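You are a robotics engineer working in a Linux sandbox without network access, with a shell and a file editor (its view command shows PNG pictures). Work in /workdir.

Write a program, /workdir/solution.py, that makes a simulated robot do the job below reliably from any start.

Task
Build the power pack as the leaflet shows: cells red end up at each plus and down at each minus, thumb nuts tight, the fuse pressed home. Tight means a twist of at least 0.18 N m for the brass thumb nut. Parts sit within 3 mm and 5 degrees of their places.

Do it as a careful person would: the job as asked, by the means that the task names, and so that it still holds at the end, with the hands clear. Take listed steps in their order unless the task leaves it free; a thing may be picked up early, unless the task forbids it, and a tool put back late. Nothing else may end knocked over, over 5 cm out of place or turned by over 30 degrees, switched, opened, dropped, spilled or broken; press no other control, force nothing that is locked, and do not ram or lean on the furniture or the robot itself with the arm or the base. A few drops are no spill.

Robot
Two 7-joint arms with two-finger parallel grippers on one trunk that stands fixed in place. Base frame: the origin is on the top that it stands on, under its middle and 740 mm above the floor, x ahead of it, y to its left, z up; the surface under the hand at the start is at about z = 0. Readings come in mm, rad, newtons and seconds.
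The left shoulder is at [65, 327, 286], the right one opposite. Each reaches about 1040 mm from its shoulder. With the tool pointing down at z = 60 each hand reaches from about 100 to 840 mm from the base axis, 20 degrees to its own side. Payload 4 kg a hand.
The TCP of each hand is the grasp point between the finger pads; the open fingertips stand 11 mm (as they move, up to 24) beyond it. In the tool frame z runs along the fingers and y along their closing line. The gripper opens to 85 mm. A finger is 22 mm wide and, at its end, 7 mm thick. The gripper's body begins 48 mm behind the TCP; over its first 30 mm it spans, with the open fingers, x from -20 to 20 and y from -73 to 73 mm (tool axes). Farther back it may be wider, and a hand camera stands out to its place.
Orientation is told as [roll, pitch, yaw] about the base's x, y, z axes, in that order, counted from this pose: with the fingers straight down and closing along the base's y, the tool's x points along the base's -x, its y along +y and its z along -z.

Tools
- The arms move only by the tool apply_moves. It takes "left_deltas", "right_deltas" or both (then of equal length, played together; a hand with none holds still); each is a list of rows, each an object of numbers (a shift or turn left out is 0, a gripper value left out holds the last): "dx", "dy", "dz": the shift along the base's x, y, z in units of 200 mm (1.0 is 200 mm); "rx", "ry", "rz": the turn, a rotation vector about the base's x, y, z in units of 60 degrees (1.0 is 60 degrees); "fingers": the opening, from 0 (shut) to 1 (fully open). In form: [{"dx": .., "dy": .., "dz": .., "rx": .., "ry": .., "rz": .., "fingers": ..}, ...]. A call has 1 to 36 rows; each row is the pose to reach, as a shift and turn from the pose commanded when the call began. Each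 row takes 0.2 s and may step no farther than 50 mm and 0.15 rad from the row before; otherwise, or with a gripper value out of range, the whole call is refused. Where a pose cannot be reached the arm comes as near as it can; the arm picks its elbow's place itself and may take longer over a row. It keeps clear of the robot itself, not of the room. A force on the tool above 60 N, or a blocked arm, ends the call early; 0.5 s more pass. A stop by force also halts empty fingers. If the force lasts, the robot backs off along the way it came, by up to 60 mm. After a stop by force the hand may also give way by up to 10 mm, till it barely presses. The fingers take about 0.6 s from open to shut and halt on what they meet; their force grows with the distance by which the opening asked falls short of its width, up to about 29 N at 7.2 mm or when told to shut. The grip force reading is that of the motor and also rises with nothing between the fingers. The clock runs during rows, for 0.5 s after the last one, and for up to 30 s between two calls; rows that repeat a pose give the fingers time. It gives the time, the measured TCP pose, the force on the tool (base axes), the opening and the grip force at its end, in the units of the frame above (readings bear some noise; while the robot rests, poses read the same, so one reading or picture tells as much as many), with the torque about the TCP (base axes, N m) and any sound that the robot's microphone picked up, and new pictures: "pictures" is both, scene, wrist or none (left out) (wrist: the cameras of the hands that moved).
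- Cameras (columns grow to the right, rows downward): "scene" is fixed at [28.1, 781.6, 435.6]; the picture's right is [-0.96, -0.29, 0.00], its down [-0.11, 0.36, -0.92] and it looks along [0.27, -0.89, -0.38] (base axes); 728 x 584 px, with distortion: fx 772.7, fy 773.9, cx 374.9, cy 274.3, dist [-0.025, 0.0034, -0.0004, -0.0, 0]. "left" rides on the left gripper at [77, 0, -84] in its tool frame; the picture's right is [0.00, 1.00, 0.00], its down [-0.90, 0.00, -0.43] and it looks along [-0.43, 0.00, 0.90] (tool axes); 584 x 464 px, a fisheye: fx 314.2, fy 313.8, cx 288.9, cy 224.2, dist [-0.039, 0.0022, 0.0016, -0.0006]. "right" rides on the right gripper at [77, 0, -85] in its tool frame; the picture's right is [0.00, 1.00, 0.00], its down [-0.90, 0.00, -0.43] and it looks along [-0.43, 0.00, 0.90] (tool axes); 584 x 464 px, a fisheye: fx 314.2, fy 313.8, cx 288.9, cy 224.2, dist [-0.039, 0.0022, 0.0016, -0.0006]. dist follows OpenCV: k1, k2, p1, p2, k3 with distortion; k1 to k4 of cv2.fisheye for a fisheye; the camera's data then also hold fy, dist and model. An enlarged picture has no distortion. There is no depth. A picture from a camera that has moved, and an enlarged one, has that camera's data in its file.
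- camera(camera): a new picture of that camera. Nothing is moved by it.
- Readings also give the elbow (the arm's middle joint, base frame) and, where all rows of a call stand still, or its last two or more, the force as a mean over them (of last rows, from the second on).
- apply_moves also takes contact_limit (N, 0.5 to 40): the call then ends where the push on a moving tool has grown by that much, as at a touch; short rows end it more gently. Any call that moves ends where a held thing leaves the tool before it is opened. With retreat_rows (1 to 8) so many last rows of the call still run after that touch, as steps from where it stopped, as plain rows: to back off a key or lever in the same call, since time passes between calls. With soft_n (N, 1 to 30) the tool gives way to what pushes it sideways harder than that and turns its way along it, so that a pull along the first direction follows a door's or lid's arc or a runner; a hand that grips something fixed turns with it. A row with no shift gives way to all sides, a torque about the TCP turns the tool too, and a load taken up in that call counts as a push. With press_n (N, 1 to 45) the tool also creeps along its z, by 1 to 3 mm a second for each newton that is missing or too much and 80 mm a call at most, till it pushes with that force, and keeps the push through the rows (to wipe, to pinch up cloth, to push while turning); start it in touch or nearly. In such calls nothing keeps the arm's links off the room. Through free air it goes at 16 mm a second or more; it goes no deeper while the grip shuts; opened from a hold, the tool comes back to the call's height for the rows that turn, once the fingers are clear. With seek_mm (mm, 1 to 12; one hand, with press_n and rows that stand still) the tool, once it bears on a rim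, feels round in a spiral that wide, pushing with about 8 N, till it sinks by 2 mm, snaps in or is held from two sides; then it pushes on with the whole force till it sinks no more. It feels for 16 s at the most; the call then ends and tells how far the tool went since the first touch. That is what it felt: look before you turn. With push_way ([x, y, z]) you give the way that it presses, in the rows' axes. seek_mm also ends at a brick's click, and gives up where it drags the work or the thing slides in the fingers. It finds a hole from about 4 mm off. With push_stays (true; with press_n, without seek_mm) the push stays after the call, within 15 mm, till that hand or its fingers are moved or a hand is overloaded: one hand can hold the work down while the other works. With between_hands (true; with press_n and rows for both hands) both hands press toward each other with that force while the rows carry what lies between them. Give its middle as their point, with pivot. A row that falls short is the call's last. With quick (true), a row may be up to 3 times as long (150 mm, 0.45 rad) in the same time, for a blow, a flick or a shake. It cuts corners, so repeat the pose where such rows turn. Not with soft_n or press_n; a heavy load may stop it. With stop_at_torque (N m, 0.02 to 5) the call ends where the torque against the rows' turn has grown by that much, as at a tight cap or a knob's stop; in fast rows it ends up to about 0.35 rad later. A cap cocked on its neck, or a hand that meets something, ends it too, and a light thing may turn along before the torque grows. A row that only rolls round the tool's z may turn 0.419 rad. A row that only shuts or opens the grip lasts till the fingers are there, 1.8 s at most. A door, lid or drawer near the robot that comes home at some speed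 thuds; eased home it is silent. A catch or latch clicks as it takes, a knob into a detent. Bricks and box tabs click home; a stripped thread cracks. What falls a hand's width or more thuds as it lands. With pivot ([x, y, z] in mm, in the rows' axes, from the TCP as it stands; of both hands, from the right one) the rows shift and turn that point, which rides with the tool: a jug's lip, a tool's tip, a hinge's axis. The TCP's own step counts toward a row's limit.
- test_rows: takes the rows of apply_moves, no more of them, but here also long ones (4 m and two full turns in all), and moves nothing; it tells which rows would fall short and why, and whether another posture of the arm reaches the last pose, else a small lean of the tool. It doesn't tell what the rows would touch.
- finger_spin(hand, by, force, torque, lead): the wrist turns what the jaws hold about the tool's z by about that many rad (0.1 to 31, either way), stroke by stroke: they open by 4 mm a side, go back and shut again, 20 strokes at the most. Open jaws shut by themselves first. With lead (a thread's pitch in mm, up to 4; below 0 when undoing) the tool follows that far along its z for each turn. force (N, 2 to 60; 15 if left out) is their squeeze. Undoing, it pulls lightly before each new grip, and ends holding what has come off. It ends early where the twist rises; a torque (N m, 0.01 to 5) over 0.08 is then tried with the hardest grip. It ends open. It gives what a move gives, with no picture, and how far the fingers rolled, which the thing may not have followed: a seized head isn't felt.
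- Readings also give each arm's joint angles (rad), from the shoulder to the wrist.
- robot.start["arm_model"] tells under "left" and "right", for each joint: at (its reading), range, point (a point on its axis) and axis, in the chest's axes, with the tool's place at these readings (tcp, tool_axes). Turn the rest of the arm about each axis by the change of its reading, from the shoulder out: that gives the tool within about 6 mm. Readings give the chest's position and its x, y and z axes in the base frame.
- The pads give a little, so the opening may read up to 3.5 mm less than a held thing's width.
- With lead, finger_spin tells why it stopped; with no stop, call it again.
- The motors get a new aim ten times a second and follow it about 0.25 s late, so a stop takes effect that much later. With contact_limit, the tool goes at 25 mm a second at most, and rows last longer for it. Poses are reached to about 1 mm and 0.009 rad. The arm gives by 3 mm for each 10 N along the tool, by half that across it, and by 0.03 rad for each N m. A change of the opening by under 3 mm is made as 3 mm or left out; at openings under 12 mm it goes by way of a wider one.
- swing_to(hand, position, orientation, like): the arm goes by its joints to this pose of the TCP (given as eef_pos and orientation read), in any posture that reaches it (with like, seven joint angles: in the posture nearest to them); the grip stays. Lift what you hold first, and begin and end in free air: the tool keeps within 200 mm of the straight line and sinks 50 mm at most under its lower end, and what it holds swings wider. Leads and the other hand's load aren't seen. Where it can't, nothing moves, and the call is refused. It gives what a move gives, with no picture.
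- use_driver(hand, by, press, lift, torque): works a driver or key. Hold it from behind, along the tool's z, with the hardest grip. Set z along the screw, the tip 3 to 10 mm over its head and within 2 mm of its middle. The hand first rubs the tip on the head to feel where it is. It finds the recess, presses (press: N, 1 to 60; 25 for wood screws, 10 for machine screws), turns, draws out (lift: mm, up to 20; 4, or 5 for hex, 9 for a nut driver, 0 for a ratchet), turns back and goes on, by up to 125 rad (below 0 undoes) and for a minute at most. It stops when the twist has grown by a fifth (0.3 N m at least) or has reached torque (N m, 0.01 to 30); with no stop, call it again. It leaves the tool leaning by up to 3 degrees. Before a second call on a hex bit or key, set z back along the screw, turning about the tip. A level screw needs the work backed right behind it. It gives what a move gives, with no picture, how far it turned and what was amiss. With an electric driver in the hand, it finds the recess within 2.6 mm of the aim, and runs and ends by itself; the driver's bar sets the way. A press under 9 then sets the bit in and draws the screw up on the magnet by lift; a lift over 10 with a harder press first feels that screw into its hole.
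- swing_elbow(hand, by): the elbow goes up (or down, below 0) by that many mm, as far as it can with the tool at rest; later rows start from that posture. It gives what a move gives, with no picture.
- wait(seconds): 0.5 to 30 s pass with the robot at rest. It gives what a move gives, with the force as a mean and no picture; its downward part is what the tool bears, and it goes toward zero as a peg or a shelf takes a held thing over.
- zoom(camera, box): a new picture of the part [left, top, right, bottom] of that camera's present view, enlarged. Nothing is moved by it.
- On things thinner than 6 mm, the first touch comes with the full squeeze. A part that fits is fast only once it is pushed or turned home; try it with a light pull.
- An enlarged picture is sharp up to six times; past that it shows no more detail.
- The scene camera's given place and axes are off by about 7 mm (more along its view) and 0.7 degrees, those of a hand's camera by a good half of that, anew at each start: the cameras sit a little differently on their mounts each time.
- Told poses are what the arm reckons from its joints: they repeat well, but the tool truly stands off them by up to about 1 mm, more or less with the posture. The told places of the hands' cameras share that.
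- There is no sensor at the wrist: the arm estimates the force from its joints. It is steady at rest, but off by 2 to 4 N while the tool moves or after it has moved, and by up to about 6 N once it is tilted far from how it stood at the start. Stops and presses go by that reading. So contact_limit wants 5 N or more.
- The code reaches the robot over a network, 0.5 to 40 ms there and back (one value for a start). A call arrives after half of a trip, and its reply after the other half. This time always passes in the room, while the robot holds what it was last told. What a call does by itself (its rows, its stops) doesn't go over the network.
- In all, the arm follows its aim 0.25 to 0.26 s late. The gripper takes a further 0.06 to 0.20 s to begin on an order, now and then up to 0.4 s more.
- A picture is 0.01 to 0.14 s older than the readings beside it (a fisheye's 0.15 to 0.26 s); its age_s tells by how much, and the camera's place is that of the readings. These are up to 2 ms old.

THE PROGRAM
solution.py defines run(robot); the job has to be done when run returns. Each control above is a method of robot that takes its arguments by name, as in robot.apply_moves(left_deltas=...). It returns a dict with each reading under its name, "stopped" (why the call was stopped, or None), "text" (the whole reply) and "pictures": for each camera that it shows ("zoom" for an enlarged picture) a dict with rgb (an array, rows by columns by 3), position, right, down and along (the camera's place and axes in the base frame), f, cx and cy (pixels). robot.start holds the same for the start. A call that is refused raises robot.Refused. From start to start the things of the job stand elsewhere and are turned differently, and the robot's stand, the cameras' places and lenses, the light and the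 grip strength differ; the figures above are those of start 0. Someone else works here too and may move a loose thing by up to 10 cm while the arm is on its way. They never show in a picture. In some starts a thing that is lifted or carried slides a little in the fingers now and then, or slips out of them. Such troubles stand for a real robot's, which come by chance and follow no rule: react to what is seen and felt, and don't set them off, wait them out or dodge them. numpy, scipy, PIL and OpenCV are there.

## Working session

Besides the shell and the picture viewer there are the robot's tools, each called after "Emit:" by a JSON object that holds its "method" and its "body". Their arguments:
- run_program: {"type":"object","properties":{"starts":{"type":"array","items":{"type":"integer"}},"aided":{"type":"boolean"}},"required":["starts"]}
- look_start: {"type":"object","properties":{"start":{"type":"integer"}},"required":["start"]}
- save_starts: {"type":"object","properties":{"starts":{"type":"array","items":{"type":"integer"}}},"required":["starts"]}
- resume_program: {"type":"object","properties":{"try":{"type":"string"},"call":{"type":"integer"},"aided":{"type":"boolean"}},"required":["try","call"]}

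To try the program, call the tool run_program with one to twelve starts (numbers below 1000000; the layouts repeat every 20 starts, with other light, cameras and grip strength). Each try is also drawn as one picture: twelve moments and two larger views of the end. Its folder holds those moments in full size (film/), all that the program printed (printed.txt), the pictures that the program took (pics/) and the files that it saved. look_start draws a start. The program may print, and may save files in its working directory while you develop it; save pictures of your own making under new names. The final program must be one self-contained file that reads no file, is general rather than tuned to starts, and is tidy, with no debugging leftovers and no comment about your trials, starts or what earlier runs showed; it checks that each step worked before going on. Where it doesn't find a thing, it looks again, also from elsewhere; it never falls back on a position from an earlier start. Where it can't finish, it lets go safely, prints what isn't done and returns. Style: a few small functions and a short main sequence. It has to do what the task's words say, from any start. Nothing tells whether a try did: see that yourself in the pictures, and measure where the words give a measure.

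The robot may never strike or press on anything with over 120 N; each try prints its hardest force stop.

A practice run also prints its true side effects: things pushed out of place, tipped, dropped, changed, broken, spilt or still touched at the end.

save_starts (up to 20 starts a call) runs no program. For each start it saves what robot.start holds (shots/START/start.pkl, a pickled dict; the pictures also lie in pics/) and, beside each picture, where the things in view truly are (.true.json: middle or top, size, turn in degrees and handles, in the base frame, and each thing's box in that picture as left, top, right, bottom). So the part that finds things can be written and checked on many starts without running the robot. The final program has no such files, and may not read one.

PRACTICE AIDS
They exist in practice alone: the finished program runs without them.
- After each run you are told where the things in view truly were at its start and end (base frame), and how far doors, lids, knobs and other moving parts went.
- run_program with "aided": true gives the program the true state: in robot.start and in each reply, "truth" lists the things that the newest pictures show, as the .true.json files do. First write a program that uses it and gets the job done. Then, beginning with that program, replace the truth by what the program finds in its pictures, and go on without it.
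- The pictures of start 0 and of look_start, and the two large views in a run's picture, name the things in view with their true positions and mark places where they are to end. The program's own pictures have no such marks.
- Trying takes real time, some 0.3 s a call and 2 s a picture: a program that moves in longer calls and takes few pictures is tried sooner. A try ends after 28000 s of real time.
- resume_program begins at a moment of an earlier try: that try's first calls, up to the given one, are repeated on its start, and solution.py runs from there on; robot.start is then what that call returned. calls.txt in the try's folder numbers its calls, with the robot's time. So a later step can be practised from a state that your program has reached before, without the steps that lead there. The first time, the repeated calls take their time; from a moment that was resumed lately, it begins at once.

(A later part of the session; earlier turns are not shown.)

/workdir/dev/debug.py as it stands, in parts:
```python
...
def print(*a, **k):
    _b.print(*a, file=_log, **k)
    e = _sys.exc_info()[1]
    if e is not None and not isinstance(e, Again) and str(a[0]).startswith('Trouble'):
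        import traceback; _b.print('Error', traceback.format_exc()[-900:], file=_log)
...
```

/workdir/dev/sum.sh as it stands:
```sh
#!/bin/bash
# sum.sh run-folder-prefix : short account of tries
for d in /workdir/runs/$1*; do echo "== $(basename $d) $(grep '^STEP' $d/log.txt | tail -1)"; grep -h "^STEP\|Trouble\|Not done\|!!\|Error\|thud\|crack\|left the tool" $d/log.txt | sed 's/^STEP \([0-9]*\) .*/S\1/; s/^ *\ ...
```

Emit:
{"method": "run_program", "body": {"starts": [48,42,59,66,57,64,61,63,65,67,69,70], "aided": true}}

```text
start 48: the program ran to its end; ended at 1306 s after 632 calls; force stops 0; side effects: none; picture: runs/038_start48/film.png
truly, at the start (base frame, mm): power pack chassis middle [367.0, -23.0, 45.0], turned -69.0 degrees; pack cell middle [224.0, 274.0, 41.0], turned 28.0 degrees; pack cell middle [258.0, 218.0, 41.0], turned -85.0 degrees; pack cell middle [302.0, 292.0, 41.0], turned -85.0 degrees; pack cell middle [307.0, 222.0, 41.0], turned -85.0 degrees; pack cell middle [352.0, 296.0, 41.0], turned -85.0 degrees; pack cell middle [357.0, 226.0, 41.0], turned -85.0 degrees; pack cell middle [402.0, 300.0, 41.0], turned -85.0 degrees; pack cell middle [407.0, 230.0, 41.0], turned -85.0 degrees; contact plate middle [430.0, -266.0, 28.0], turned -90.0 degrees; spacer tube middle [335.0, -216.0, 42.0], turned -90.0 degrees; spacer tube middle [335.0, -316.0, 42.0], turned -90.0 degrees; brass thumb nut middle [228.0, -156.0, 16.0], turned -133.0 degrees; brass thumb nut middle [236.0, -316.0, 16.0], turned -100.0 degrees; yellow fuse middle [210.0, -264.0, 13.0], turned -142.0 degrees; power pack leaflet middle [602.0, 20.0, 133.0], turned -90.0 degrees
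truly, at the end (base frame, mm): power pack chassis middle [367.0, -24.0, 45.0], turned -70.0 degrees; pack cell middle [388.0, -30.0, 40.0], turned 62.0 degrees; pack cell middle [362.0, -66.0, 40.0], turned -94.0 degrees; pack cell middle [397.0, -54.0, 40.0], turned -102.0 degrees; pack cell middle [380.0, -7.0, 40.0], turned -100.0 degrees; pack cell middle [337.0, 5.0, 40.0], turned -91.0 degrees; pack cell middle [372.0, 17.0, 40.0], turned -126.0 degrees; pack cell middle [346.0, -19.0, 40.0], turned 129.0 degrees; pack cell middle [354.0, -43.0, 40.0], turned -94.0 degrees; contact plate middle [367.0, -25.0, 81.0], turned -71.0 degrees; spacer tube middle [344.0, 40.0, 38.0], turned -61.0 degrees; spacer tube middle [389.0, -89.0, 38.0], turned -80.0 degrees; brass thumb nut middle [390.0, -89.0, 84.0], turned -168.0 degrees; brass thumb nut middle [344.0, 40.0, 84.0], turned -144.0 degrees; yellow fuse middle [367.0, -25.0, 93.0], turned -71.0 degrees; blue work shirt middle [296.0, 641.0, 41.0], its own corners (two of the hem, then the upper outer ends) [[340.0, 776.0, 2.0], [314.0, 640.0, 1.0], [220.0, 726.0, 3.0], [374.0, 710.0, 1.0]], the middle of its top edge [288.0, 502.0, 9.0], 13% lying open

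start 42: the program ran to its end; ended at 1325 s after 633 calls; force stops 0; side effects: none; picture: runs/038_start42/film.png
truly, at the start (base frame, mm): power pack chassis middle [270.0, -74.0, 45.0], turned -135.0 degrees; pack cell middle [265.0, 243.0, 41.0], turned -92.0 degrees; pack cell middle [262.0, 173.0, 41.0], turned -92.0 degrees; pack cell middle [315.0, 241.0, 41.0], turned -92.0 degrees; pack cell middle [312.0, 171.0, 41.0], turned -92.0 degrees; pack cell middle [364.0, 239.0, 41.0], turned -92.0 degrees; pack cell middle [362.0, 169.0, 41.0], turned -92.0 degrees; pack cell middle [414.0, 237.0, 41.0], turned -92.0 degrees; pack cell middle [412.0, 167.0, 41.0], turned -92.0 degrees; contact plate middle [431.0, -331.0, 28.0], turned -94.0 degrees; spacer tube middle [339.0, -275.0, 42.0], turned -94.0 degrees; spacer tube middle [333.0, -375.0, 42.0], turned -94.0 degrees; brass thumb nut middle [252.0, -215.0, 16.0], turned 25.0 degrees; brass thumb nut middle [191.0, -425.0, 16.0], turned 104.0 degrees; yellow fuse middle [206.0, -272.0, 13.0], turned -44.0 degrees; power pack leaflet middle [610.0, -22.0, 133.0], turned -91.0 degrees
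truly, at the end (base frame, mm): power pack chassis middle [270.0, -73.0, 45.0], turned -137.0 degrees; pack cell middle [273.0, -95.0, 40.0], turned -93.0 degrees; pack cell middle [230.0, -85.0, 40.0], turned 10.0 degrees; pack cell middle [292.0, -78.0, 40.0], turned -81.0 degrees; pack cell middle [255.0, -111.0, 40.0], turned -78.0 degrees; pack cell middle [310.0, -61.0, 40.0], turned -51.0 degrees; pack cell middle [249.0, -68.0, 40.0], turned -94.0 degrees; pack cell middle [267.0, -51.0, 40.0], turned -8.0 degrees; pack cell middle [286.0, -34.0, 40.0], turned -90.0 degrees; contact plate middle [270.0, -73.0, 81.0], turned -138.0 degrees; brass thumb nut middle [320.0, -27.0, 84.0], turned -2.0 degrees; brass thumb nut middle [220.0, -119.0, 84.0], turned 49.0 degrees; yellow fuse middle [270.0, -73.0, 93.0], turned -138.0 degrees; blue work shirt middle [296.0, 590.0, 41.0], its own corners (two of the hem, then the upper outer ends) [[340.0, 726.0, 2.0], [314.0, 590.0, 1.0], [220.0, 676.0, 3.0], [374.0, 660.0, 1.0]], the middle of its top edge [288.0, 452.0, 9.0], 13% lying open

start 59: the program ran to its end; ended at 1593 s after 733 calls; force stops 0; side effects: none; picture: runs/038_start59/film.png
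truly, at the start (base frame, mm): power pack chassis middle [315.0, -44.0, 45.0], turned 16.0 degrees; pack cell middle [257.0, 298.0, 41.0], turned -90.0 degrees; pack cell middle [257.0, 228.0, 41.0], turned -90.0 degrees; pack cell middle [307.0, 298.0, 41.0], turned -90.0 degrees; pack cell middle [307.0, 228.0, 41.0], turned -90.0 degrees; pack cell middle [357.0, 298.0, 41.0], turned -90.0 degrees; pack cell middle [357.0, 228.0, 41.0], turned -90.0 degrees; pack cell middle [407.0, 299.0, 41.0], turned -90.0 degrees; pack cell middle [455.0, 216.0, 41.0], turned 50.0 degrees; contact plate middle [430.0, -266.0, 28.0], turned -90.0 degrees; spacer tube middle [335.0, -216.0, 42.0], turned -90.0 degrees; spacer tube middle [335.0, -316.0, 42.0], turned -90.0 degrees; brass thumb nut middle [218.0, -209.0, 16.0], turned -25.0 degrees; brass thumb nut middle [205.0, -379.0, 16.0], turned -141.0 degrees; yellow fuse middle [191.0, -298.0, 13.0], turned -67.0 degrees; power pack leaflet middle [612.0, 15.0, 133.0], turned -91.0 degrees
truly, at the end (base frame, mm): power pack chassis middle [314.0, -45.0, 45.0], turned 13.0 degrees; pack cell middle [322.0, -25.0, 40.0], turned -78.0 degrees; pack cell middle [298.0, -30.0, 40.0], turned -91.0 degrees; pack cell middle [355.0, -54.0, 40.0], turned -88.0 degrees; pack cell middle [306.0, -66.0, 40.0], turned 161.0 degrees; pack cell middle [281.0, -71.0, 40.0], turned -112.0 degrees; pack cell middle [330.0, -60.0, 40.0], turned -104.0 degrees; pack cell middle [347.0, -19.0, 40.0], turned 131.0 degrees; pack cell middle [273.0, -35.0, 40.0], turned 85.0 degrees; contact plate middle [315.0, -45.0, 81.0], turned 12.0 degrees; spacer tube middle [248.0, -60.0, 38.0], turned -95.0 degrees; brass thumb nut middle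 [247.0, -60.0, 84.0], turned 145.0 degrees; yellow fuse middle [315.0, -45.0, 93.0], turned 12.0 degrees; blue work shirt middle [296.0, 640.0, 41.0], its own corners (two of the hem, then the upper outer ends) [[340.0, 776.0, 2.0], [314.0, 640.0, 1.0], [220.0, 726.0, 3.0], [374.0, 710.0, 1.0]], the middle of its top edge [288.0, 502.0, 9.0], 13% lying open

start 66: the program ran to its end; ended at 1234 s after 609 calls; force stops 0; side effects: none; picture: runs/038_start66/film.png
truly, at the start (base frame, mm): power pack chassis middle [206.0, -45.0, 45.0], turned -33.0 degrees; pack cell middle [212.0, 292.0, 41.0], turned -89.0 degrees; pack cell middle [213.0, 222.0, 41.0], turned -89.0 degrees; pack cell middle [262.0, 292.0, 41.0], turned -89.0 degrees; pack cell middle [263.0, 222.0, 41.0], turned -89.0 degrees; pack cell middle [312.0, 293.0, 41.0], turned -89.0 degrees; pack cell middle [313.0, 223.0, 41.0], turned -89.0 degrees; pack cell middle [362.0, 293.0, 41.0], turned -89.0 degrees; pack cell middle [363.0, 223.0, 41.0], turned -89.0 degrees; contact plate middle [380.0, -266.0, 28.0], turned -90.0 degrees; spacer tube middle [285.0, -216.0, 42.0], turned -90.0 degrees; spacer tube middle [285.0, -316.0, 42.0], turned -90.0 degrees; brass thumb nut middle [143.0, -167.0, 16.0], turned 32.0 degrees; brass thumb nut middle [195.0, -336.0, 16.0], turned -90.0 degrees; yellow fuse middle [195.0, -266.0, 24.0], turned -90.0 degrees; power pack leaflet middle [560.0, -10.0, 133.0], turned -90.0 degrees
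truly, at the end (base frame, mm): power pack chassis middle [206.0, -44.0, 45.0], turned -35.0 degrees; pack cell middle [206.0, -67.0, 40.0], turned -94.0 degrees; pack cell middle [206.0, -22.0, 40.0], turned -81.0 degrees; pack cell middle [227.0, -81.0, 40.0], turned -93.0 degrees; pack cell middle [247.0, -51.0, 40.0], turned -102.0 degrees; pack cell middle [227.0, -37.0, 40.0], turned 12.0 degrees; pack cell middle [185.0, -8.0, 40.0], turned -168.0 degrees; pack cell middle [185.0, -52.0, 40.0], turned 174.0 degrees; pack cell middle [165.0, -38.0, 40.0], turned -92.0 degrees; contact plate middle [206.0, -45.0, 81.0], turned -35.0 degrees; spacer tube middle [150.0, -6.0, 38.0], turned 173.0 degrees; brass thumb nut middle [150.0, -6.0, 84.0], turned 0.0 degrees; brass thumb nut middle [262.0, -83.0, 84.0], turned -129.0 degrees; yellow fuse middle [206.0, -45.0, 93.0], turned -35.0 degrees; blue work shirt middle [246.0, 641.0, 41.0], its own corners (two of the hem, then the upper outer ends) [[290.0, 776.0, 2.0], [264.0, 640.0, 1.0], [170.0, 726.0, 3.0], [324.0, 710.0, 1.0]], the middle of its top edge [238.0, 502.0, 9.0], 13% lying open

start 57: the program ran to its end; ended at 1923 s after 886 calls; force stops 0; side effects: none; picture: runs/038_start57/film.png
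truly, at the start (base frame, mm): power pack chassis middle [241.0, 87.0, 45.0], turned -15.0 degrees; pack cell middle [141.0, 319.0, 9.0], turned 90.0 degrees; pack cell middle [260.0, 261.0, 41.0], turned -90.0 degrees; pack cell middle [310.0, 331.0, 41.0], turned -90.0 degrees; pack cell middle [310.0, 261.0, 41.0], turned -90.0 degrees; pack cell middle [360.0, 331.0, 41.0], turned -90.0 degrees; pack cell middle [360.0, 261.0, 41.0], turned -90.0 degrees; pack cell middle [410.0, 331.0, 41.0], turned -90.0 degrees; pack cell middle [410.0, 261.0, 41.0], turned -90.0 degrees; contact plate middle [424.0, -217.0, 28.0], turned -86.0 degrees; spacer tube middle [326.0, -173.0, 42.0], turned -86.0 degrees; spacer tube middle [333.0, -273.0, 42.0], turned -86.0 degrees; brass thumb nut middle [230.0, -145.0, 16.0], turned 42.0 degrees; brass thumb nut middle [248.0, -325.0, 16.0], turned 159.0 degrees; yellow fuse middle [220.0, -246.0, 13.0], turned 1.0 degrees; power pack leaflet middle [609.0, 17.0, 133.0], turned -90.0 degrees
truly, at the end (base frame, mm): power pack chassis middle [242.0, 84.0, 45.0], turned -18.0 degrees; pack cell middle [260.0, 97.0, 40.0], turned -174.0 degrees; pack cell middle [236.0, 105.0, 40.0], turned -109.0 degrees; pack cell middle [284.0, 89.0, 40.0], turned -96.0 degrees; pack cell middle [272.0, 55.0, 40.0], turned -97.0 degrees; pack cell middle [212.0, 113.0, 40.0], turned -93.0 degrees; pack cell middle [201.0, 79.0, 40.0], turned -92.0 degrees; pack cell middle [225.0, 71.0, 40.0], turned -137.0 degrees; pack cell middle [249.0, 63.0, 40.0], turned -135.0 degrees; contact plate middle [243.0, 83.0, 81.0], turned -19.0 degrees; brass thumb nut middle [307.0, 63.0, 84.0], turned 16.0 degrees; brass thumb nut middle [177.0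, 105.0, 84.0], turned 115.0 degrees; yellow fuse middle [243.0, 84.0, 93.0], turned 161.0 degrees; blue work shirt middle [296.0, 691.0, 41.0], its own corners (two of the hem, then the upper outer ends) [[340.0, 826.0, 2.0], [314.0, 690.0, 1.0], [220.0, 776.0, 3.0], [374.0, 760.0, 1.0]], the middle of its top edge [288.0, 552.0, 9.0], 13% lying open

start 64: the program ran to its end; ended at 2362 s after 986 calls; force stops 0; side effects: none; picture: runs/038_start64/film.png
truly, at the start (base frame, mm): power pack chassis middle [221.0, -39.0, 45.0], turned 168.0 degrees; pack cell middle [213.0, 261.0, 41.0], turned 16.0 degrees; pack cell middle [265.0, 196.0, 41.0], turned -86.0 degrees; pack cell middle [310.0, 270.0, 41.0], turned -86.0 degrees; pack cell middle [315.0, 200.0, 41.0], turned -86.0 degrees; pack cell middle [360.0, 273.0, 41.0], turned -86.0 degrees; pack cell middle [365.0, 204.0, 41.0], turned -86.0 degrees; pack cell middle [410.0, 277.0, 41.0], turned -86.0 degrees; pack cell middle [415.0, 207.0, 41.0], turned -86.0 degrees; contact plate middle [412.0, -271.0, 28.0], turned -91.0 degrees; spacer tube middle [318.0, -219.0, 42.0], turned -91.0 degrees; spacer tube middle [316.0, -319.0, 42.0], turned -91.0 degrees; brass thumb nut middle [202.0, -138.0, 9.0], turned -52.0 degrees; brass thumb nut middle [201.0, -374.0, 16.0], turned -93.0 degrees; yellow fuse middle [187.0, -214.0, 13.0], turned 111.0 degrees; pack cells board middle [338.0, 237.0, 12.0], turned -86.0 degrees
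truly, at the end (base frame, mm): power pack chassis middle [222.0, -38.0, 45.0], turned 166.0 degrees; pack cell middle [215.0, -17.0, 40.0], turned 1.0 degrees; pack cell middle [181.0, -46.0, 40.0], turned 73.0 degrees; pack cell middle [239.0, -24.0, 40.0], turned 154.0 degrees; pack cell middle [190.0, -11.0, 40.0], turned -87.0 degrees; pack cell middle [254.0, -65.0, 40.0], turned -152.0 degrees; pack cell middle [263.0, -30.0, 40.0], turned -96.0 degrees; pack cell middle [229.0, -58.0, 40.0], turned 6.0 degrees; pack cell middle [206.0, -52.0, 40.0], turned 134.0 degrees; contact plate middle [222.0, -38.0, 81.0], turned 165.0 degrees; spacer tube middle [288.0, -55.0, 38.0], turned -92.0 degrees; spacer tube middle [156.0, -21.0, 38.0], turned -143.0 degrees; brass thumb nut middle [288.0, -55.0, 84.0], turned 179.0 degrees; yellow fuse middle [222.0, -38.0, 93.0], turned -15.0 degrees; blue work shirt middle [296.0, 641.0, 41.0], its own corners (two of the hem, then the upper outer ends) [[340.0, 776.0, 2.0], [314.0, 640.0, 1.0], [220.0, 726.0, 3.0], [374.0, 710.0, 1.0]], the middle of its top edge [288.0, 502.0, 9.0], 13% lying open

start 61: the program ran to its end; ended at 1538 s after 737 calls; force stops 0; side effects: none; picture: runs/038_start61/film.png
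truly, at the start (base frame, mm): power pack chassis middle [274.0, -62.0, 45.0], turned -48.0 degrees; pack cell middle [205.0, 240.0, 41.0], turned -113.0 degrees; pack cell middle [254.0, 174.0, 41.0], turned -89.0 degrees; pack cell middle [303.0, 245.0, 41.0], turned -89.0 degrees; pack cell middle [304.0, 175.0, 41.0], turned -89.0 degrees; pack cell middle [353.0, 246.0, 41.0], turned -89.0 degrees; pack cell middle [354.0, 176.0, 41.0], turned -89.0 degrees; pack cell middle [403.0, 247.0, 41.0], turned -89.0 degrees; pack cell middle [456.0, 164.0, 41.0], turned 24.0 degrees; contact plate middle [430.0, -316.0, 28.0], turned -90.0 degrees; spacer tube middle [335.0, -266.0, 42.0], turned -90.0 degrees; spacer tube middle [335.0, -366.0, 42.0], turned -90.0 degrees; brass thumb nut middle [247.0, -213.0, 16.0], turned 113.0 degrees; brass thumb nut middle [199.0, -394.0, 16.0], turned 137.0 degrees; yellow fuse middle [208.0, -312.0, 13.0], turned -55.0 degrees; power pack leaflet middle [610.0, -60.0, 133.0], turned -90.0 degrees
truly, at the end (base frame, mm): power pack chassis middle [275.0, -62.0, 45.0], turned -50.0 degrees; pack cell middle [313.0, -79.0, 40.0], turned -89.0 degrees; pack cell middle [281.0, -40.0, 40.0], turned -90.0 degrees; pack cell middle [297.0, -60.0, 40.0], turned -50.0 degrees; pack cell middle [265.0, -21.0, 40.0], turned -124.0 degrees; contact plate middle [275.0, -63.0, 81.0], turned -50.0 degrees; spacer tube middle [231.0, -10.0, 38.0], turned -21.0 degrees; brass thumb nut middle [231.0, -10.0, 84.0], turned -14.0 degrees; brass thumb nut middle [319.0, -114.0, 84.0], turned 106.0 degrees; yellow fuse middle [276.0, -64.0, 93.0], turned -50.0 degrees; blue work shirt middle [296.0, 591.0, 41.0], its own corners (two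 of the hem, then the upper outer ends) [[340.0, 726.0, 2.0], [314.0, 590.0, 1.0], [220.0, 676.0, 3.0], [374.0, 660.0, 1.0]], the middle of its top edge [288.0, 452.0, 9.0], 13% lying open

start 63: the program ran to its end; ended at 1484 s after 703 calls; force stops 0; side effects: none; picture: runs/038_start63/film.png
truly, at the start (base frame, mm): power pack chassis middle [389.0, -32.0, 45.0], turned -155.0 degrees; pack cell middle [253.0, 297.0, 41.0], turned -86.0 degrees; pack cell middle [258.0, 227.0, 41.0], turned -86.0 degrees; pack cell middle [303.0, 300.0, 41.0], turned -86.0 degrees; pack cell middle [308.0, 231.0, 41.0], turned -86.0 degrees; pack cell middle [353.0, 304.0, 41.0], turned -86.0 degrees; pack cell middle [358.0, 234.0, 41.0], turned -86.0 degrees; pack cell middle [403.0, 308.0, 41.0], turned -86.0 degrees; pack cell middle [393.0, 260.0, 41.0], turned -42.0 degrees; contact plate middle [432.0, -272.0, 28.0], turned -91.0 degrees; spacer tube middle [337.0, -221.0, 42.0], turned -91.0 degrees; spacer tube middle [336.0, -321.0, 42.0], turned -91.0 degrees; brass thumb nut middle [240.0, -221.0, 16.0], turned -177.0 degrees; brass thumb nut middle [226.0, -358.0, 16.0], turned -162.0 degrees; yellow fuse middle [233.0, -301.0, 13.0], turned -40.0 degrees; power pack leaflet middle [610.0, -10.0, 133.0], turned -90.0 degrees
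truly, at the end (base frame, mm): power pack chassis middle [391.0, -30.0, 45.0], turned -157.0 degrees; pack cell middle [386.0, -51.0, 40.0], turned 48.0 degrees; pack cell middle [395.0, -8.0, 40.0], turned -146.0 degrees; pack cell middle [363.0, -61.0, 40.0], turned -77.0 degrees; pack cell middle [409.0, -42.0, 40.0], turned -91.0 degrees; pack cell middle [418.0, 1.0, 40.0], turned -123.0 degrees; pack cell middle [372.0, -18.0, 40.0], turned -91.0 degrees; pack cell middle [349.0, -28.0, 40.0], turned -130.0 degrees; pack cell middle [432.0, -32.0, 40.0], turned 5.0 degrees; contact plate middle [390.0, -31.0, 81.0], turned -157.0 degrees; spacer tube middle [453.0, -4.0, 38.0], turned -84.0 degrees; brass thumb nut middle [453.0, -3.0, 84.0], turned 160.0 degrees; yellow fuse middle [390.0, -31.0, 93.0], turned 23.0 degrees; blue work shirt middle [296.0, 641.0, 41.0], its own corners (two of the hem, then the upper outer ends) [[340.0, 776.0, 2.0], [314.0, 640.0, 1.0], [220.0, 726.0, 3.0], [374.0, 710.0, 1.0]], the middle of its top edge [288.0, 502.0, 9.0], 13% lying open

start 65: the program ran to its end; ended at 1437 s after 698 calls; force stops 0; side effects: none; picture: runs/038_start65/film.png
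truly, at the start (base frame, mm): power pack chassis middle [329.0, -46.0, 45.0], turned 77.0 degrees; pack cell middle [256.0, 238.0, 41.0], turned -92.0 degrees; pack cell middle [254.0, 168.0, 41.0], turned -92.0 degrees; pack cell middle [306.0, 237.0, 41.0], turned -92.0 degrees; pack cell middle [304.0, 167.0, 41.0], turned -92.0 degrees; pack cell middle [356.0, 236.0, 41.0], turned -92.0 degrees; pack cell middle [354.0, 166.0, 41.0], turned -92.0 degrees; pack cell middle [406.0, 234.0, 41.0], turned -92.0 degrees; pack cell middle [469.0, 142.0, 41.0], turned -90.0 degrees; contact plate middle [429.0, -295.0, 28.0], turned -88.0 degrees; spacer tube middle [332.0, -249.0, 42.0], turned -88.0 degrees; spacer tube middle [336.0, -349.0, 42.0], turned -88.0 degrees; brass thumb nut middle [242.0, -232.0, 16.0], turned -88.0 degrees; brass thumb nut middle [197.0, -360.0, 16.0], turned 21.0 degrees; yellow fuse middle [232.0, -271.0, 13.0], turned -164.0 degrees; power pack leaflet middle [616.0, -79.0, 133.0], turned -90.0 degrees
truly, at the end (base frame, mm): power pack chassis middle [330.0, -43.0, 45.0], turned 75.0 degrees; pack cell middle [316.0, -26.0, 40.0], turned -89.0 degrees; pack cell middle [323.0, -2.0, 40.0], turned -124.0 degrees; pack cell middle [309.0, -50.0, 40.0], turned -104.0 degrees; pack cell middle [303.0, -74.0, 40.0], turned -48.0 degrees; contact plate middle [331.0, -42.0, 81.0], turned 74.0 degrees; spacer tube middle [349.0, 22.0, 38.0], turned 37.0 degrees; brass thumb nut middle [348.0, 22.0, 84.0], turned -127.0 degrees; brass thumb nut middle [312.0, -109.0, 84.0], turned -24.0 degrees; yellow fuse middle [331.0, -43.0, 93.0], turned 74.0 degrees; blue work shirt middle [296.0, 591.0, 41.0], its own corners (two of the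 hem, then the upper outer ends) [[340.0, 726.0, 2.0], [314.0, 590.0, 1.0], [220.0, 676.0, 3.0], [374.0, 660.0, 1.0]], the middle of its top edge [288.0, 452.0, 9.0], 13% lying open

start 67: the program ran to its end; ended at 1373 s after 654 calls; force stops 0; side effects: none; picture: runs/038_start67/film.png
truly, at the start (base frame, mm): power pack chassis middle [228.0, -96.0, 45.0], turned 173.0 degrees; pack cell middle [192.0, 222.0, 41.0], turned -139.0 degrees; pack cell middle [256.0, 155.0, 41.0], turned -87.0 degrees; pack cell middle [302.0, 228.0, 41.0], turned -87.0 degrees; pack cell middle [306.0, 158.0, 41.0], turned -87.0 degrees; pack cell middle [352.0, 230.0, 41.0], turned -87.0 degrees; pack cell middle [356.0, 160.0, 41.0], turned -87.0 degrees; pack cell middle [402.0, 232.0, 41.0], turned -87.0 degrees; pack cell middle [406.0, 162.0, 41.0], turned -87.0 degrees; contact plate middle [430.0, -316.0, 28.0], turned -90.0 degrees; spacer tube middle [335.0, -266.0, 42.0], turned -90.0 degrees; spacer tube middle [335.0, -366.0, 42.0], turned -90.0 degrees; brass thumb nut middle [232.0, -276.0, 16.0], turned -24.0 degrees; brass thumb nut middle [229.0, -415.0, 16.0], turned -23.0 degrees; yellow fuse middle [202.0, -323.0, 13.0], turned 123.0 degrees; pack parts board middle [335.0, -316.0, 14.0], turned -90.0 degrees
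truly, at the end (base frame, mm): power pack chassis middle [228.0, -95.0, 45.0], turned 171.0 degrees; pack cell middle [213.0, -111.0, 40.0], turned -148.0 degrees; pack cell middle [195.0, -71.0, 40.0], turned -101.0 degrees; pack cell middle [237.0, -115.0, 40.0], turned -100.0 degrees; pack cell middle [188.0, -107.0, 40.0], turned -101.0 degrees; pack cell middle [262.0, -119.0, 40.0], turned -113.0 degrees; pack cell middle [219.0, -76.0, 40.0], turned -100.0 degrees; pack cell middle [244.0, -79.0, 40.0], turned 144.0 degrees; pack cell middle [268.0, -84.0, 40.0], turned -51.0 degrees; contact plate middle [228.0, -95.0, 81.0], turned 170.0 degrees; spacer tube middle [161.0, -84.0, 38.0], turned 24.0 degrees; brass thumb nut middle [295.0, -106.0, 84.0], turned -77.0 degrees; brass thumb nut middle [161.0, -84.0, 84.0], turned -74.0 degrees; yellow fuse middle [228.0, -95.0, 93.0], turned -10.0 degrees; blue work shirt middle [296.0, 591.0, 41.0], its own corners (two of the hem, then the upper outer ends) [[340.0, 726.0, 2.0], [314.0, 590.0, 1.0], [220.0, 676.0, 3.0], [374.0, 660.0, 1.0]], the middle of its top edge [288.0, 452.0, 9.0], 13% lying open

start 69: the program ran to its end; ended at 1585 s after 757 calls; force stops 0; side effects: none; picture: runs/038_start69/film.png
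truly, at the start (base frame, mm): power pack chassis middle [304.0, 20.0, 45.0], turned 34.0 degrees; pack cell middle [262.0, 306.0, 41.0], turned -94.0 degrees; pack cell middle [257.0, 236.0, 41.0], turned -94.0 degrees; pack cell middle [312.0, 302.0, 41.0], turned -94.0 degrees; pack cell middle [307.0, 232.0, 41.0], turned -94.0 degrees; pack cell middle [362.0, 299.0, 41.0], turned -94.0 degrees; pack cell middle [357.0, 229.0, 41.0], turned -94.0 degrees; pack cell middle [412.0, 295.0, 41.0], turned -94.0 degrees; pack cell middle [460.0, 206.0, 41.0], turned 32.0 degrees; contact plate middle [408.0, -265.0, 28.0], turned -89.0 degrees; spacer tube middle [312.0, -217.0, 42.0], turned -89.0 degrees; spacer tube middle [314.0, -317.0, 42.0], turned -89.0 degrees; brass thumb nut middle [210.0, -223.0, 16.0], turned -61.0 degrees; brass thumb nut middle [196.0, -366.0, 16.0], turned 27.0 degrees; yellow fuse middle [190.0, -263.0, 13.0], turned 29.0 degrees; pack cells board middle [335.0, 266.0, 12.0], turned -94.0 degrees
truly, at the end (base frame, mm): power pack chassis middle [305.0, 21.0, 45.0], turned 32.0 degrees; pack cell middle [328.0, 56.0, 40.0], turned -91.0 degrees; pack cell middle [285.0, 30.0, 40.0], turned -92.0 degrees; pack cell middle [263.0, 16.0, 40.0], turned -123.0 degrees; pack cell middle [306.0, 43.0, 40.0], turned 96.0 degrees; contact plate middle [306.0, 21.0, 81.0], turned 31.0 degrees; spacer tube middle [363.0, 56.0, 38.0], turned -93.0 degrees; spacer tube middle [247.0, -15.0, 38.0], turned -93.0 degrees; brass thumb nut middle [247.0, -16.0, 84.0], turned -91.0 degrees; brass thumb nut middle [363.0, 57.0, 84.0], turned -24.0 degrees; yellow fuse middle [306.0, 21.0, 93.0], turned -149.0 degrees; blue work shirt middle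 [296.0, 640.0, 41.0], its own corners (two of the hem, then the upper outer ends) [[340.0, 776.0, 2.0], [314.0, 640.0, 1.0], [220.0, 726.0, 3.0], [374.0, 710.0, 1.0]], the middle of its top edge [288.0, 502.0, 9.0], 13% lying open

start 70: the program ran to its end; ended at 1344 s after 643 calls; force stops 0; side effects: none; picture: runs/038_start70/film.png
truly, at the start (base frame, mm): power pack chassis middle [219.0, -20.0, 45.0], turned 63.0 degrees; pack cell middle [251.0, 286.0, 41.0], turned -87.0 degrees; pack cell middle [255.0, 216.0, 41.0], turned -87.0 degrees; pack cell middle [301.0, 288.0, 41.0], turned -87.0 degrees; pack cell middle [304.0, 218.0, 41.0], turned -87.0 degrees; pack cell middle [351.0, 291.0, 41.0], turned -87.0 degrees; pack cell middle [354.0, 221.0, 41.0], turned -87.0 degrees; pack cell middle [401.0, 293.0, 41.0], turned -87.0 degrees; pack cell middle [404.0, 224.0, 41.0], turned -87.0 degrees; contact plate middle [430.0, -266.0, 28.0], turned -90.0 degrees; spacer tube middle [335.0, -216.0, 42.0], turned -90.0 degrees; spacer tube middle [335.0, -316.0, 42.0], turned -90.0 degrees; brass thumb nut middle [191.0, -172.0, 16.0], turned 114.0 degrees; brass thumb nut middle [205.0, -362.0, 16.0], turned 9.0 degrees; yellow fuse middle [197.0, -254.0, 13.0], turned -90.0 degrees; power pack leaflet middle [607.0, 50.0, 133.0], turned -92.0 degrees
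truly, at the end (base frame, mm): power pack chassis middle [219.0, -19.0, 45.0], turned 60.0 degrees; pack cell middle [211.0, 1.0, 40.0], turned -85.0 degrees; pack cell middle [198.0, -20.0, 40.0], turned -86.0 degrees; pack cell middle [222.0, 23.0, 40.0], turned -92.0 degrees; pack cell middle [254.0, 5.0, 40.0], turned -92.0 degrees; pack cell middle [242.0, -17.0, 40.0], turned -93.0 degrees; pack cell middle [185.0, -42.0, 40.0], turned -25.0 degrees; pack cell middle [229.0, -39.0, 40.0], turned -98.0 degrees; pack cell middle [217.0, -60.0, 40.0], turned -82.0 degrees; contact plate middle [220.0, -18.0, 81.0], turned 60.0 degrees; brass thumb nut middle [253.0, 40.0, 84.0], turned 87.0 degrees; brass thumb nut middle [186.0, -78.0, 84.0], turned -35.0 degrees; yellow fuse middle [220.0, -18.0, 93.0], turned -121.0 degrees; blue work shirt middle [296.0, 641.0, 41.0], its own corners (two of the hem, then the upper outer ends) [[340.0, 776.0, 2.0], [314.0, 640.0, 1.0], [220.0, 726.0, 3.0], [374.0, 710.0, 1.0]], the middle of its top edge [288.0, 502.0, 9.0], 13% lying open
```

```bash
cd /workdir; dev/sum.sh 038 110 | grep -v "^$"; for s in runs/038_*; do echo ${s: -2} $(python3 dev/log.py $(basename $s) 'STEP 14' 'STEP 15' 150 | grep "FEEL" | awk '{print $3}') ; done; cat > /tmp/held.py <<'EOF'
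import pickle,glob,sys,numpy as np
from collections import defaultdict
S=defaultdict(list)
for f in glob.glob('runs/%s*/held.pkl'%sys.argv[1]):
    for e in pickle.load(open(f,'rb')): S[e['kind']].append((e['score'],np.linalg.norm(e['new'][:3,3]-e['pose'][:3,3])))
for k,v in S.items():
    v=np.array(v); print(k,len(v),'score',np.percentile(v[:,0],[0,5,25,50,75]).round(2),'shift',np.percentile(v[:,1],[25,50,75,95,100]).round(1))
EOF
python3 /tmp/held.py 038
```

```text
== 038_start42 STEP 15 clear_away  real 1282
== 038_start48 STEP 15 clear_away  real 1216
== 038_start57 STEP 15 clear_away  real 1826
S4: the cell is not in the fingers as it was.
S14: the fingers did not close on the fuse.
2 S14: the fuse cannot be brought to its seat.
== 038_start59 STEP 15 clear_away  real 1623
S5: #182 293.6 stopped in row 8 (left hand): the held thing left the tool
S5: the left hand did not get there: stopped in row 8 (left hand): the held thing left the tool
S8: #318 575.8 stopped in row 9 (right hand): the held thing left the tool
S8: the cell is not in the fingers as it was.
== 038_start61 STEP 15 clear_away  real 1393
S14: #601 1287.2 stopped in row 6 (left hand): the held thing left the tool
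S14: the fuse is not in the fingers as it was.
S14: the fingers did not close on the fuse.
== 038_start63 STEP 15 clear_away  real 1453
S4: #151 251.9 stopped in row 7 (right hand): the held thing left the tool
2 S4: the cell is not in the fingers as it was.
== 038_start64 STEP 15 clear_away  real 2620
S1: #74 155.4 stopped in row 8 (left hand): the held thing left the tool
S1: the left hand did not get there: stopped in row 8 (left hand): the held thing left the tool
S4: the fingers did not close on the cell.
S4: the cell is not in its seat.
S8: #413 821.2 stopped in row 8 (left hand): the held thing left the tool
S8: the cell is not in the fingers as it was.
S8: #457 978.7 stopped in row 29 (right hand): the held thing left the tool
S8: the right hand did not get there: stopped in row 29 (right hand): the held thing left the tool
S8: #498 1125.2 stopped in row 3 (right hand): the held thing left the tool
S8: the right hand did not get there: stopped in row 3 (right hand): the held thing left the tool
S8: #539 1276.0 stopped in row 24 (right hand): the held thing left the tool
S8: the right hand did not get there: stopped in row 24 (right hand): the held thing left the tool
== 038_start65 STEP 15 clear_away  real 1313
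S15:   !! apply_moves the robot refused: row 1 steps farther than a row can; nothing moved
S15: the robot refused: row 1 steps farther than a row can; nothing moved.
== 038_start66 STEP 15 clear_away  real 1113
== 038_start67 STEP 15 clear_away  real 1294
== 038_start69 STEP 15 clear_away  real 1585
S1: #71 151.8 stopped in row 7 (left hand): the held thing left the tool
S1: the cell is not in the fingers as it was.
S7: #272 439.1 stopped in row 5 (left hand): the held thing left the tool
S7: the left hand did not get there: stopped in row 5 (left hand): the held thing left the tool
S14: the fingers did not close on the fuse.
== 038_start70 STEP 15 clear_away  real 1297
42 -0.8 3.9 -0.1 5.2 8.9 8.7 5.1
48 0.1 3.8 -0.2 5.0 8.4 8.3 4.6
57 8.2 -0.2 3.9 -0.2 4.7 -0.1 4.6 0.1 4.1 -0.3 4.1 -0.2 3.9 -0.3 4.9 -0.8 5.3 8.8 8.6 8.8 8.8 8.6 8.6 5.0
59 0.0 2.7 -0.6 5.9 5.1 9.2 5.1
61 -0.3 7.8 0.6 -0.6 0.0 3.3 -0.0 4.2 8.4 8.1 4.6
63 -0.5 3.8 -0.7 6.2 5.6 9.0 5.7
64 -0.4 6.2 7.7 7.1 7.1 7.0 6.1 9.0 8.8 6.4
65 0.9 2.5 -0.5 6.7 5.5 5.3 5.4 5.2 5.5 5.5 8.6 5.4
66 -0.1 8.7 5.1
67 -0.4 3.8 -0.1 5.1 8.7 8.4 5.3
69 6.9 -0.7 4.3 -0.1 5.6 5.2 8.9 5.5
70 0.0 8.1 -0.5 4.8 8.5 8.4 4.4
cell 209 score [0.   0.61 0.69 0.73 0.77] shift [0.1 0.2 0.3 0.7 9.6]
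spacer tube 48 score [0.59 0.68 0.75 0.81 0.85] shift [0.1 0.2 0.3 0.6 1.3]
contact plate 24 score [0.8  0.84 0.86 0.88 0.91] shift [0.2 0.3 0.6 1.1 1.5]
thumb nut 48 score [0.58 0.66 0.71 0.75 0.79] shift [0.1 0.3 0.5 0.7 3.2]
fuse 42 score [0.   0.69 0.74 0.78 0.84] shift [0.2 0.4 1.  3.1 5.3]
```

```bash
cd /workdir && python3 dev/log.py 038_start64 'STEP 4' 'STEP 5' 140 2>/dev/null | grep -B22 -A30 "not in its seat" | cut -c1-150; echo ......; python3 dev/log.py 038_start64 'STEP 8' 'STEP 9' 140 2>/dev/null | grep  "PLAN\|HELD\|left the tool\|Trouble\|SURVEY\|STOP\|FEEL" | cut -c1-130
```

```text
PLAN cell [421.12 -20.85 9.19] [300 60 36.5] ('left', 11.48, 'lean', 42, 48) 14.6s
#247 568.4 l n1 p[369.3 -69.9 85.9] o[0.3 41.6 -135.1] F[0.9 1.8 1.5] w30.0/0.0
#248 569.5 l n3 p[370.4 -71 86.1] o[0.3 41.7 -135.1] F[-1.7 2 1.3] w30.0/0.0
#249 570.4 l n2 p[392.2 -49.9 53.2] o[0.3 41.7 -135.1] F[-1.5 1.6 1.4] w30.0/0.2
#250 572.4 l n5 {c: 7} p[408.2 -33.3 26.3] o[0.3 41.7 -135.1] F[-0.4 1.5 0.4] w30.0/0.0
FEEL left 0.2
#251 573.5 l n1 p[408.2 -33.3 26.5] o[0.3 41.7 -135.1] F[-0.4 1.4 0.7] w18.0/45.0
#252 575.8 l n9 p[408.4 -33 147.1] o[0.3 41.6 -135] F[1 -0.1 -1.6] w18.0/44.7
   fit300 cell s=0.66 at[420.7 -20.53 129.16] d[-0.37 0.08 0.09] turn[-0 0 0] z[-0.71 -0.7 0] (of 8)
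HELD cell s=0.66 d [-0.35 0.08 -0.14] turn [-0 0 0]
#255 583.1 l n28 p[191.1 -63.9 168] o[0.5 -48.6 32.9] F[1.9 1.7 0.8] w18.0/44.7
   fit308 chassis s=0.80 at[221.2 -38.85 0.28] d[-0.19 -0.14 1.09] turn[-0.1 -0.1 -0.1] z[-0 -0 1] 
   fit312 cell s=0.65 at[205.79 -54 151.09] d[-2.02 0.02 -3.43] turn[-0 0 0] z[-0 -0.01 1] (of 8)
HELD cell s=0.64 d [-0 0.03 0.02] turn [-0 0 0]
#260 589.4 l n3 {c: 14} p[190.9 -64 81.1] o[0.4 -48.7 33] F[-1.1 2 1.4] w18.0/44.5
#261 590.9 l n4 {c: 7} p[191 -63.4 57.7] o[0.4 -48.9 33] F[-0.9 3.1 5.9] w18.0/44.6
FEEL left 1.6
#262 592.2 l n1 p[190.9 -63.4 57.6] o[0.5 -48.9 33] F[-0.6 2 2.1] w26.4/0.1
#263 594.1 l n7 p[190.6 -63.8 146.5] o[0 -48.5 33] F[-0.4 2.6 1] w26.8/0.1
   fit317 chassis s=0.72 at[220.84 -38.76 0.72] d[-0.36 0.09 0.44] turn[-0.4 0.4 0.1] z[0.01 0.01 1] (of 7)
   fit324 cell s=0.92 at[202.79 -54.95 41.18] d[-2.37 -1.32 -0] turn[-0.2 0.6 -4.8] z[0.02 0.01 1] 
SEATED cell False at [205.15 -53.63 41.18] up truth pack cell [205.0, -54.0, 40.0] 0
Trouble: the cell is not in its seat.
#268 597.5 l n1 p[190.4 -63.6 145.8] o[0 -48.6 33] F[0 3.2 0.5] w30.8/0.1
#269 598.4 l n2 p[190.5 -63.7 162.6] o[0 -48.5 33] F[-0.1 3.2 -1.5] w30.8/0.0
#270 599.7 l n1 p[190.6 -63.6 162.4] o[0.1 -48.5 33] F[-0.2 3.2 -1.5] w85.2/0.1
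#271 602.6 l n12 p[289.9 -0.8 270.3] o[0.1 -0.1 90.6] F[0.7 -0.6 1] w85.2/0.1
   fit325 chassis s=0.98 at[221.14 -39.03 -0.52] d[0.3 -0.28 -1.24] turn[0.4 -0.2 -0.1] z[0 -0 1] 
#276 606.7 l n7 p[253.3 20.3 270.1] o[0.2 0 133.6] F[1.5 0.8 0.2] w85.2/0.1
#279 610.5 l n11 p[253.5 249.9 270.2] o[-0.1 -0.4 -156.3] F[0.3 -0.3 0] w85.2/0.0
#282 616.8 l n24 p[253.8 249.9 270.3] o[-0.2 -0.2 49.1] F[0.1 0.2 0.5] w85.2/0.1
#285 624.4 l n30 p[164.6 600.4 330.1] o[0 -0.1 -108.7] F[-0.1 -0.1 -0.2] w85.2/0.0
#286 628.9 r n20 p[253.2 -19.1 269.9] o[0.3 -0.3 -134] F[-0.6 -1.9 -1.1] w26.8/0.2
#289 632.7 r n11 p[252.9 -250.1 270] o[0.3 -0.1 156.2] F[0.6 0.2 -0.3] w26.8/0.1
#292 639.1 r n24 p[253.4 -249.6 270.4] o[0.5 0.1 -49.3] F[-0.4 -0.7 0.7] w26.8/0.1
SURVEY leaflet [516 -16 0] spots 44 [('cont', 418, -268, 1), ('cell', 205, -52, 1), ('cell', 310, 270, -1), ('cell', 410, 277, -1), ('cell',
PLAN cell [205 -52.5 40.5] [205.27 -54.15 39.77] ('right', 0.74, 'lean', 10, 10) 8.2s
#296 672.2 r n8 p[201.2 -41.1 132.5] o[0.2 -10.2 -75.2] F[0.6 -1.8 -1.8] w26.8/0.0
   fit326 cell s=0.96 at[205.12 -53.66 39.36] d[0.12 -1.16 -1.14] turn[0 0 -0.9] z[0 -0 1] (of 30)
PLAN cell [204.87 -52.82 40.5] [205.27 -54.15 39.77] ('right', 0.52, 'lean', 10, 10) 2.3s
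#300 677.0 r n1 p[201.3 -41.3 132.7] o[0.2 -10.1 -75.2] F[0.4 -1.7 -1.6] w30.8/0.1
#301 678.0 r n2 p[201.2 -41.2 132.5] o[0.2 -10.2 -72.5] F[-0.1 -1.3 1.3] w30.8/0.0
#302 678.7 r n1 p[202.7 -46.6 101.5] o[0.2 -10.2 -72.6] F[-0.1 -0.2 1] w30.4/0.1
#303 680.0 r n3 {c: 7} p[204 -50.4 80.3] o[0.2 -10.1 -72.5] F[-1.5 -1.9 0.3] w30.8/0.0
FEEL left -0.1
#304 681.1 r n1 p[203.7 -50.5 81.1] o[0.2 -10.2 -72.5] F[-0.3 -1.8 0.2] w18.0/44.6
#305 683.2 r n8 p[203.5 -50.6 186.4] o[0.2 -10.2 -72.5] F[-1 -0.3 -2.3] w18.0/44.3
   fit356 cell s=0.76 at[204.91 -52.84 144.76] d[-0.06 0.17 0.23] turn[-0.3 -0.2 0.3] z[-0.01 0 1] 
HELD cell s=0.76 d [-0.17 0.17 0.17] turn [-0.4 -0.2 0.1]
#308 685.2 r n2 p[204.2 -50.9 191.4] o[-0.2 -10.1 -71.9] F[-1 -1.1 -2.3] w18.0/44.7
   fit357 chassis s=0.98 at[221.17 -38.27 0.13] d[0.03 0.77 0.66] turn[-0.1 -0.2 0.1] z[-0 0 1] 
   fit358 cell s=0.78 at[205.14 -53.84 150.27] d[0.06 -0.03 0.2] turn[-0 -0.1 0] z[-0 0 1] 
HELD cell s=0.78 d [-0.05 -0.03 0.2] turn [-0 -0.1 0]
......
PLAN cell [265 197.5 40.5] [181.09 -48.5 40.41] ('left', 1.73, 'lean', 10, 10) 1.8s
PLAN cell [264.3 197.03 40.5] [181.09 -48.5 40.41] ('left', 1.7, 'lean', 10, 10) 2.1s
FEEL left 0.5
#413 821.2 l n8 p[266.4 195.6 186.4] o[0 -10 150.6] F[0.2 2 -1.5] w0.0/35.8 STOP8 the held thing left the tooltouch
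HELD cell s=0.03 d [-0.18 -0.03 -0.11] turn [-0 0 0]
Trouble: the cell is not in the fingers as it was.
SURVEY leaflet [516 -28 0] spots 48 [('cont', 418, -272, 1), ('cell', 347, 145, 0), ('fuse', 195, -212, 1), ('thum', 202, -375, 1)
PLAN cell [347.5 145 17.15] [181.14 -48.8 39.58] None 0.2s
PLAN cell [347.5 145 17.15] [320 60 36.5] ('right', 12.59, 'lean', 42, 48) 17.5s
PLAN cell [348.77 145.78 17.15] [181.14 -48.8 39.58] None 0.2s
PLAN cell [348.77 145.78 17.15] [320 60 36.5] ('right', 12.35, 'lean', 42, 48) 26.5s
FEEL left -0.0
HELD cell s=0.64 d [-0.02 0.01 0.21] turn [0.2 -0.1 -0.2]
#457 978.7 r n34 p[435 -34 160.5] o[-21.5 -42.2 138.6] F[-3.2 -0.8 -1.2] w0.0/36.1 heard: thud STOP29 the held thing left the tool
Trouble: the right hand did not get there: STOP29 the held thing left the tooltouch
SURVEY leaflet [512 -16 0] spots 12 [('cont', 414, -272, 1), ('cell', 417, 15, 0), ('fuse', 195, -212, 1), ('thum', 207, -132, 1),
PLAN cell [417.5 15 17.15] [180.95 -48.5 40.2] None 0.2s
PLAN cell [417.5 15 17.15] [320 40 36.5] ('right', 15.16, 'lean', 42, 48) 18.8s
PLAN cell [416.66 11.74 9.15] [180.95 -48.5 40.2] None 0.2s
PLAN cell [416.66 11.74 9.15] [320 40 36.5] ('right', 40.44, 'lean', 0, 0) 16.2s
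FEEL left -0.1
HELD cell s=0.73 d [0.53 0.04 0.13] turn [0 -0.2 -0.1]
#498 1125.2 r n5 p[324.2 37.9 108.4] o[0.1 0.3 -165.5] F[-1.1 -1 -0.3] w0.0/35.0 heard: thud STOP3 the held thing left the tooltou
Trouble: the right hand did not get there: STOP3 the held thing left the tooltouch
SURVEY leaflet [520 -20 0] spots 21 [('cont', 418, -272, 1), ('cell', 392, 47, 0), ('fuse', 192, -212, 0), ('thum', 202, -130, 1),
PLAN cell [392.5 47.5 17.15] [180.92 -47.94 40.4] None 0.2s
PLAN cell [392.5 47.5 17.15] [300 60 36.5] ('right', 14.43, 'lean', 42, 48) 21.0s
PLAN cell [390.71 52.42 9.15] [180.92 -47.94 40.4] None 0.2s
PLAN cell [390.71 52.42 9.15] [300 60 36.5] ('right', 14.9, 'lean', 42, 48) 18.2s
FEEL left 0.1
HELD cell s=0.65 d [-0.46 -0.04 0.15] turn [-0.1 -0.2 0.1]
#539 1276.0 r n31 p[404.8 2.5 159.7] o[-5.1 -28.5 89] F[-1.7 -1.5 -2.4] w0.0/33.2 heard: thud STOP24 the held thing left the toolt
Trouble: the right hand did not get there: STOP24 the held thing left the tooltouch
SURVEY leaflet [520 -8 0] spots 15 [('cont', 418, -268, 1), ('cell', 417, 45, 0), ('fuse', 192, -210, 1), ('thum', 202, -135, 1), 
PLAN cell [417.5 45 17.15] [180.6 -48.3 40.52] None 0.2s
PLAN cell [417.5 45 17.15] [300 60 36.5] ('right', 13.91, 'lean', 42, 48) 22.6s
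PLAN cell [419.2 45.12 9.15] [180.6 -48.3 40.52] None 0.2s
PLAN cell [419.2 45.12 9.15] [300 60 36.5] ('right', 13.91, 'lean', 42, 48) 18.5s
FEEL left -0.2
HELD cell s=0.57 d [0.01 -0.02 0.51] turn [-0.1 -0.2 0.1]
#583 1437.0 r n7 {c: 6} p[388.7 -55.9 50.6] o[-0.6 -48 120] F[-3.3 -0.1 1.7] w18.0/44.3 STOP7 touch askedtouch
#584 1437.9 r n1 {c: 6} p[388.8 -56.2 50.6] o[-0.6 -47.9 120] F[-2.4 -0.7 1.2] w18.0/44.8 STOP1 touch askedtouch
FEEL left 4.7
PLAN cell [380.11 -40.6 33.15] [180.6 -48.3 40.52] ('left', 1.98, 'lean', 0, 0) 3.0s
PLAN cell [379.99 -40.66 32.52] [180.6 -48.3 40.52] ('left', 1.29, 'lean', 0, 0) 2.2s
FEEL left -0.7
HELD cell s=0.69 d [-0.24 0.18 -0.2] turn [-0.1 0.1 0]
HELD cell s=0.71 d [-0.03 -0.01 0.01] turn [0 0 -0]
FEEL left 1.4
```

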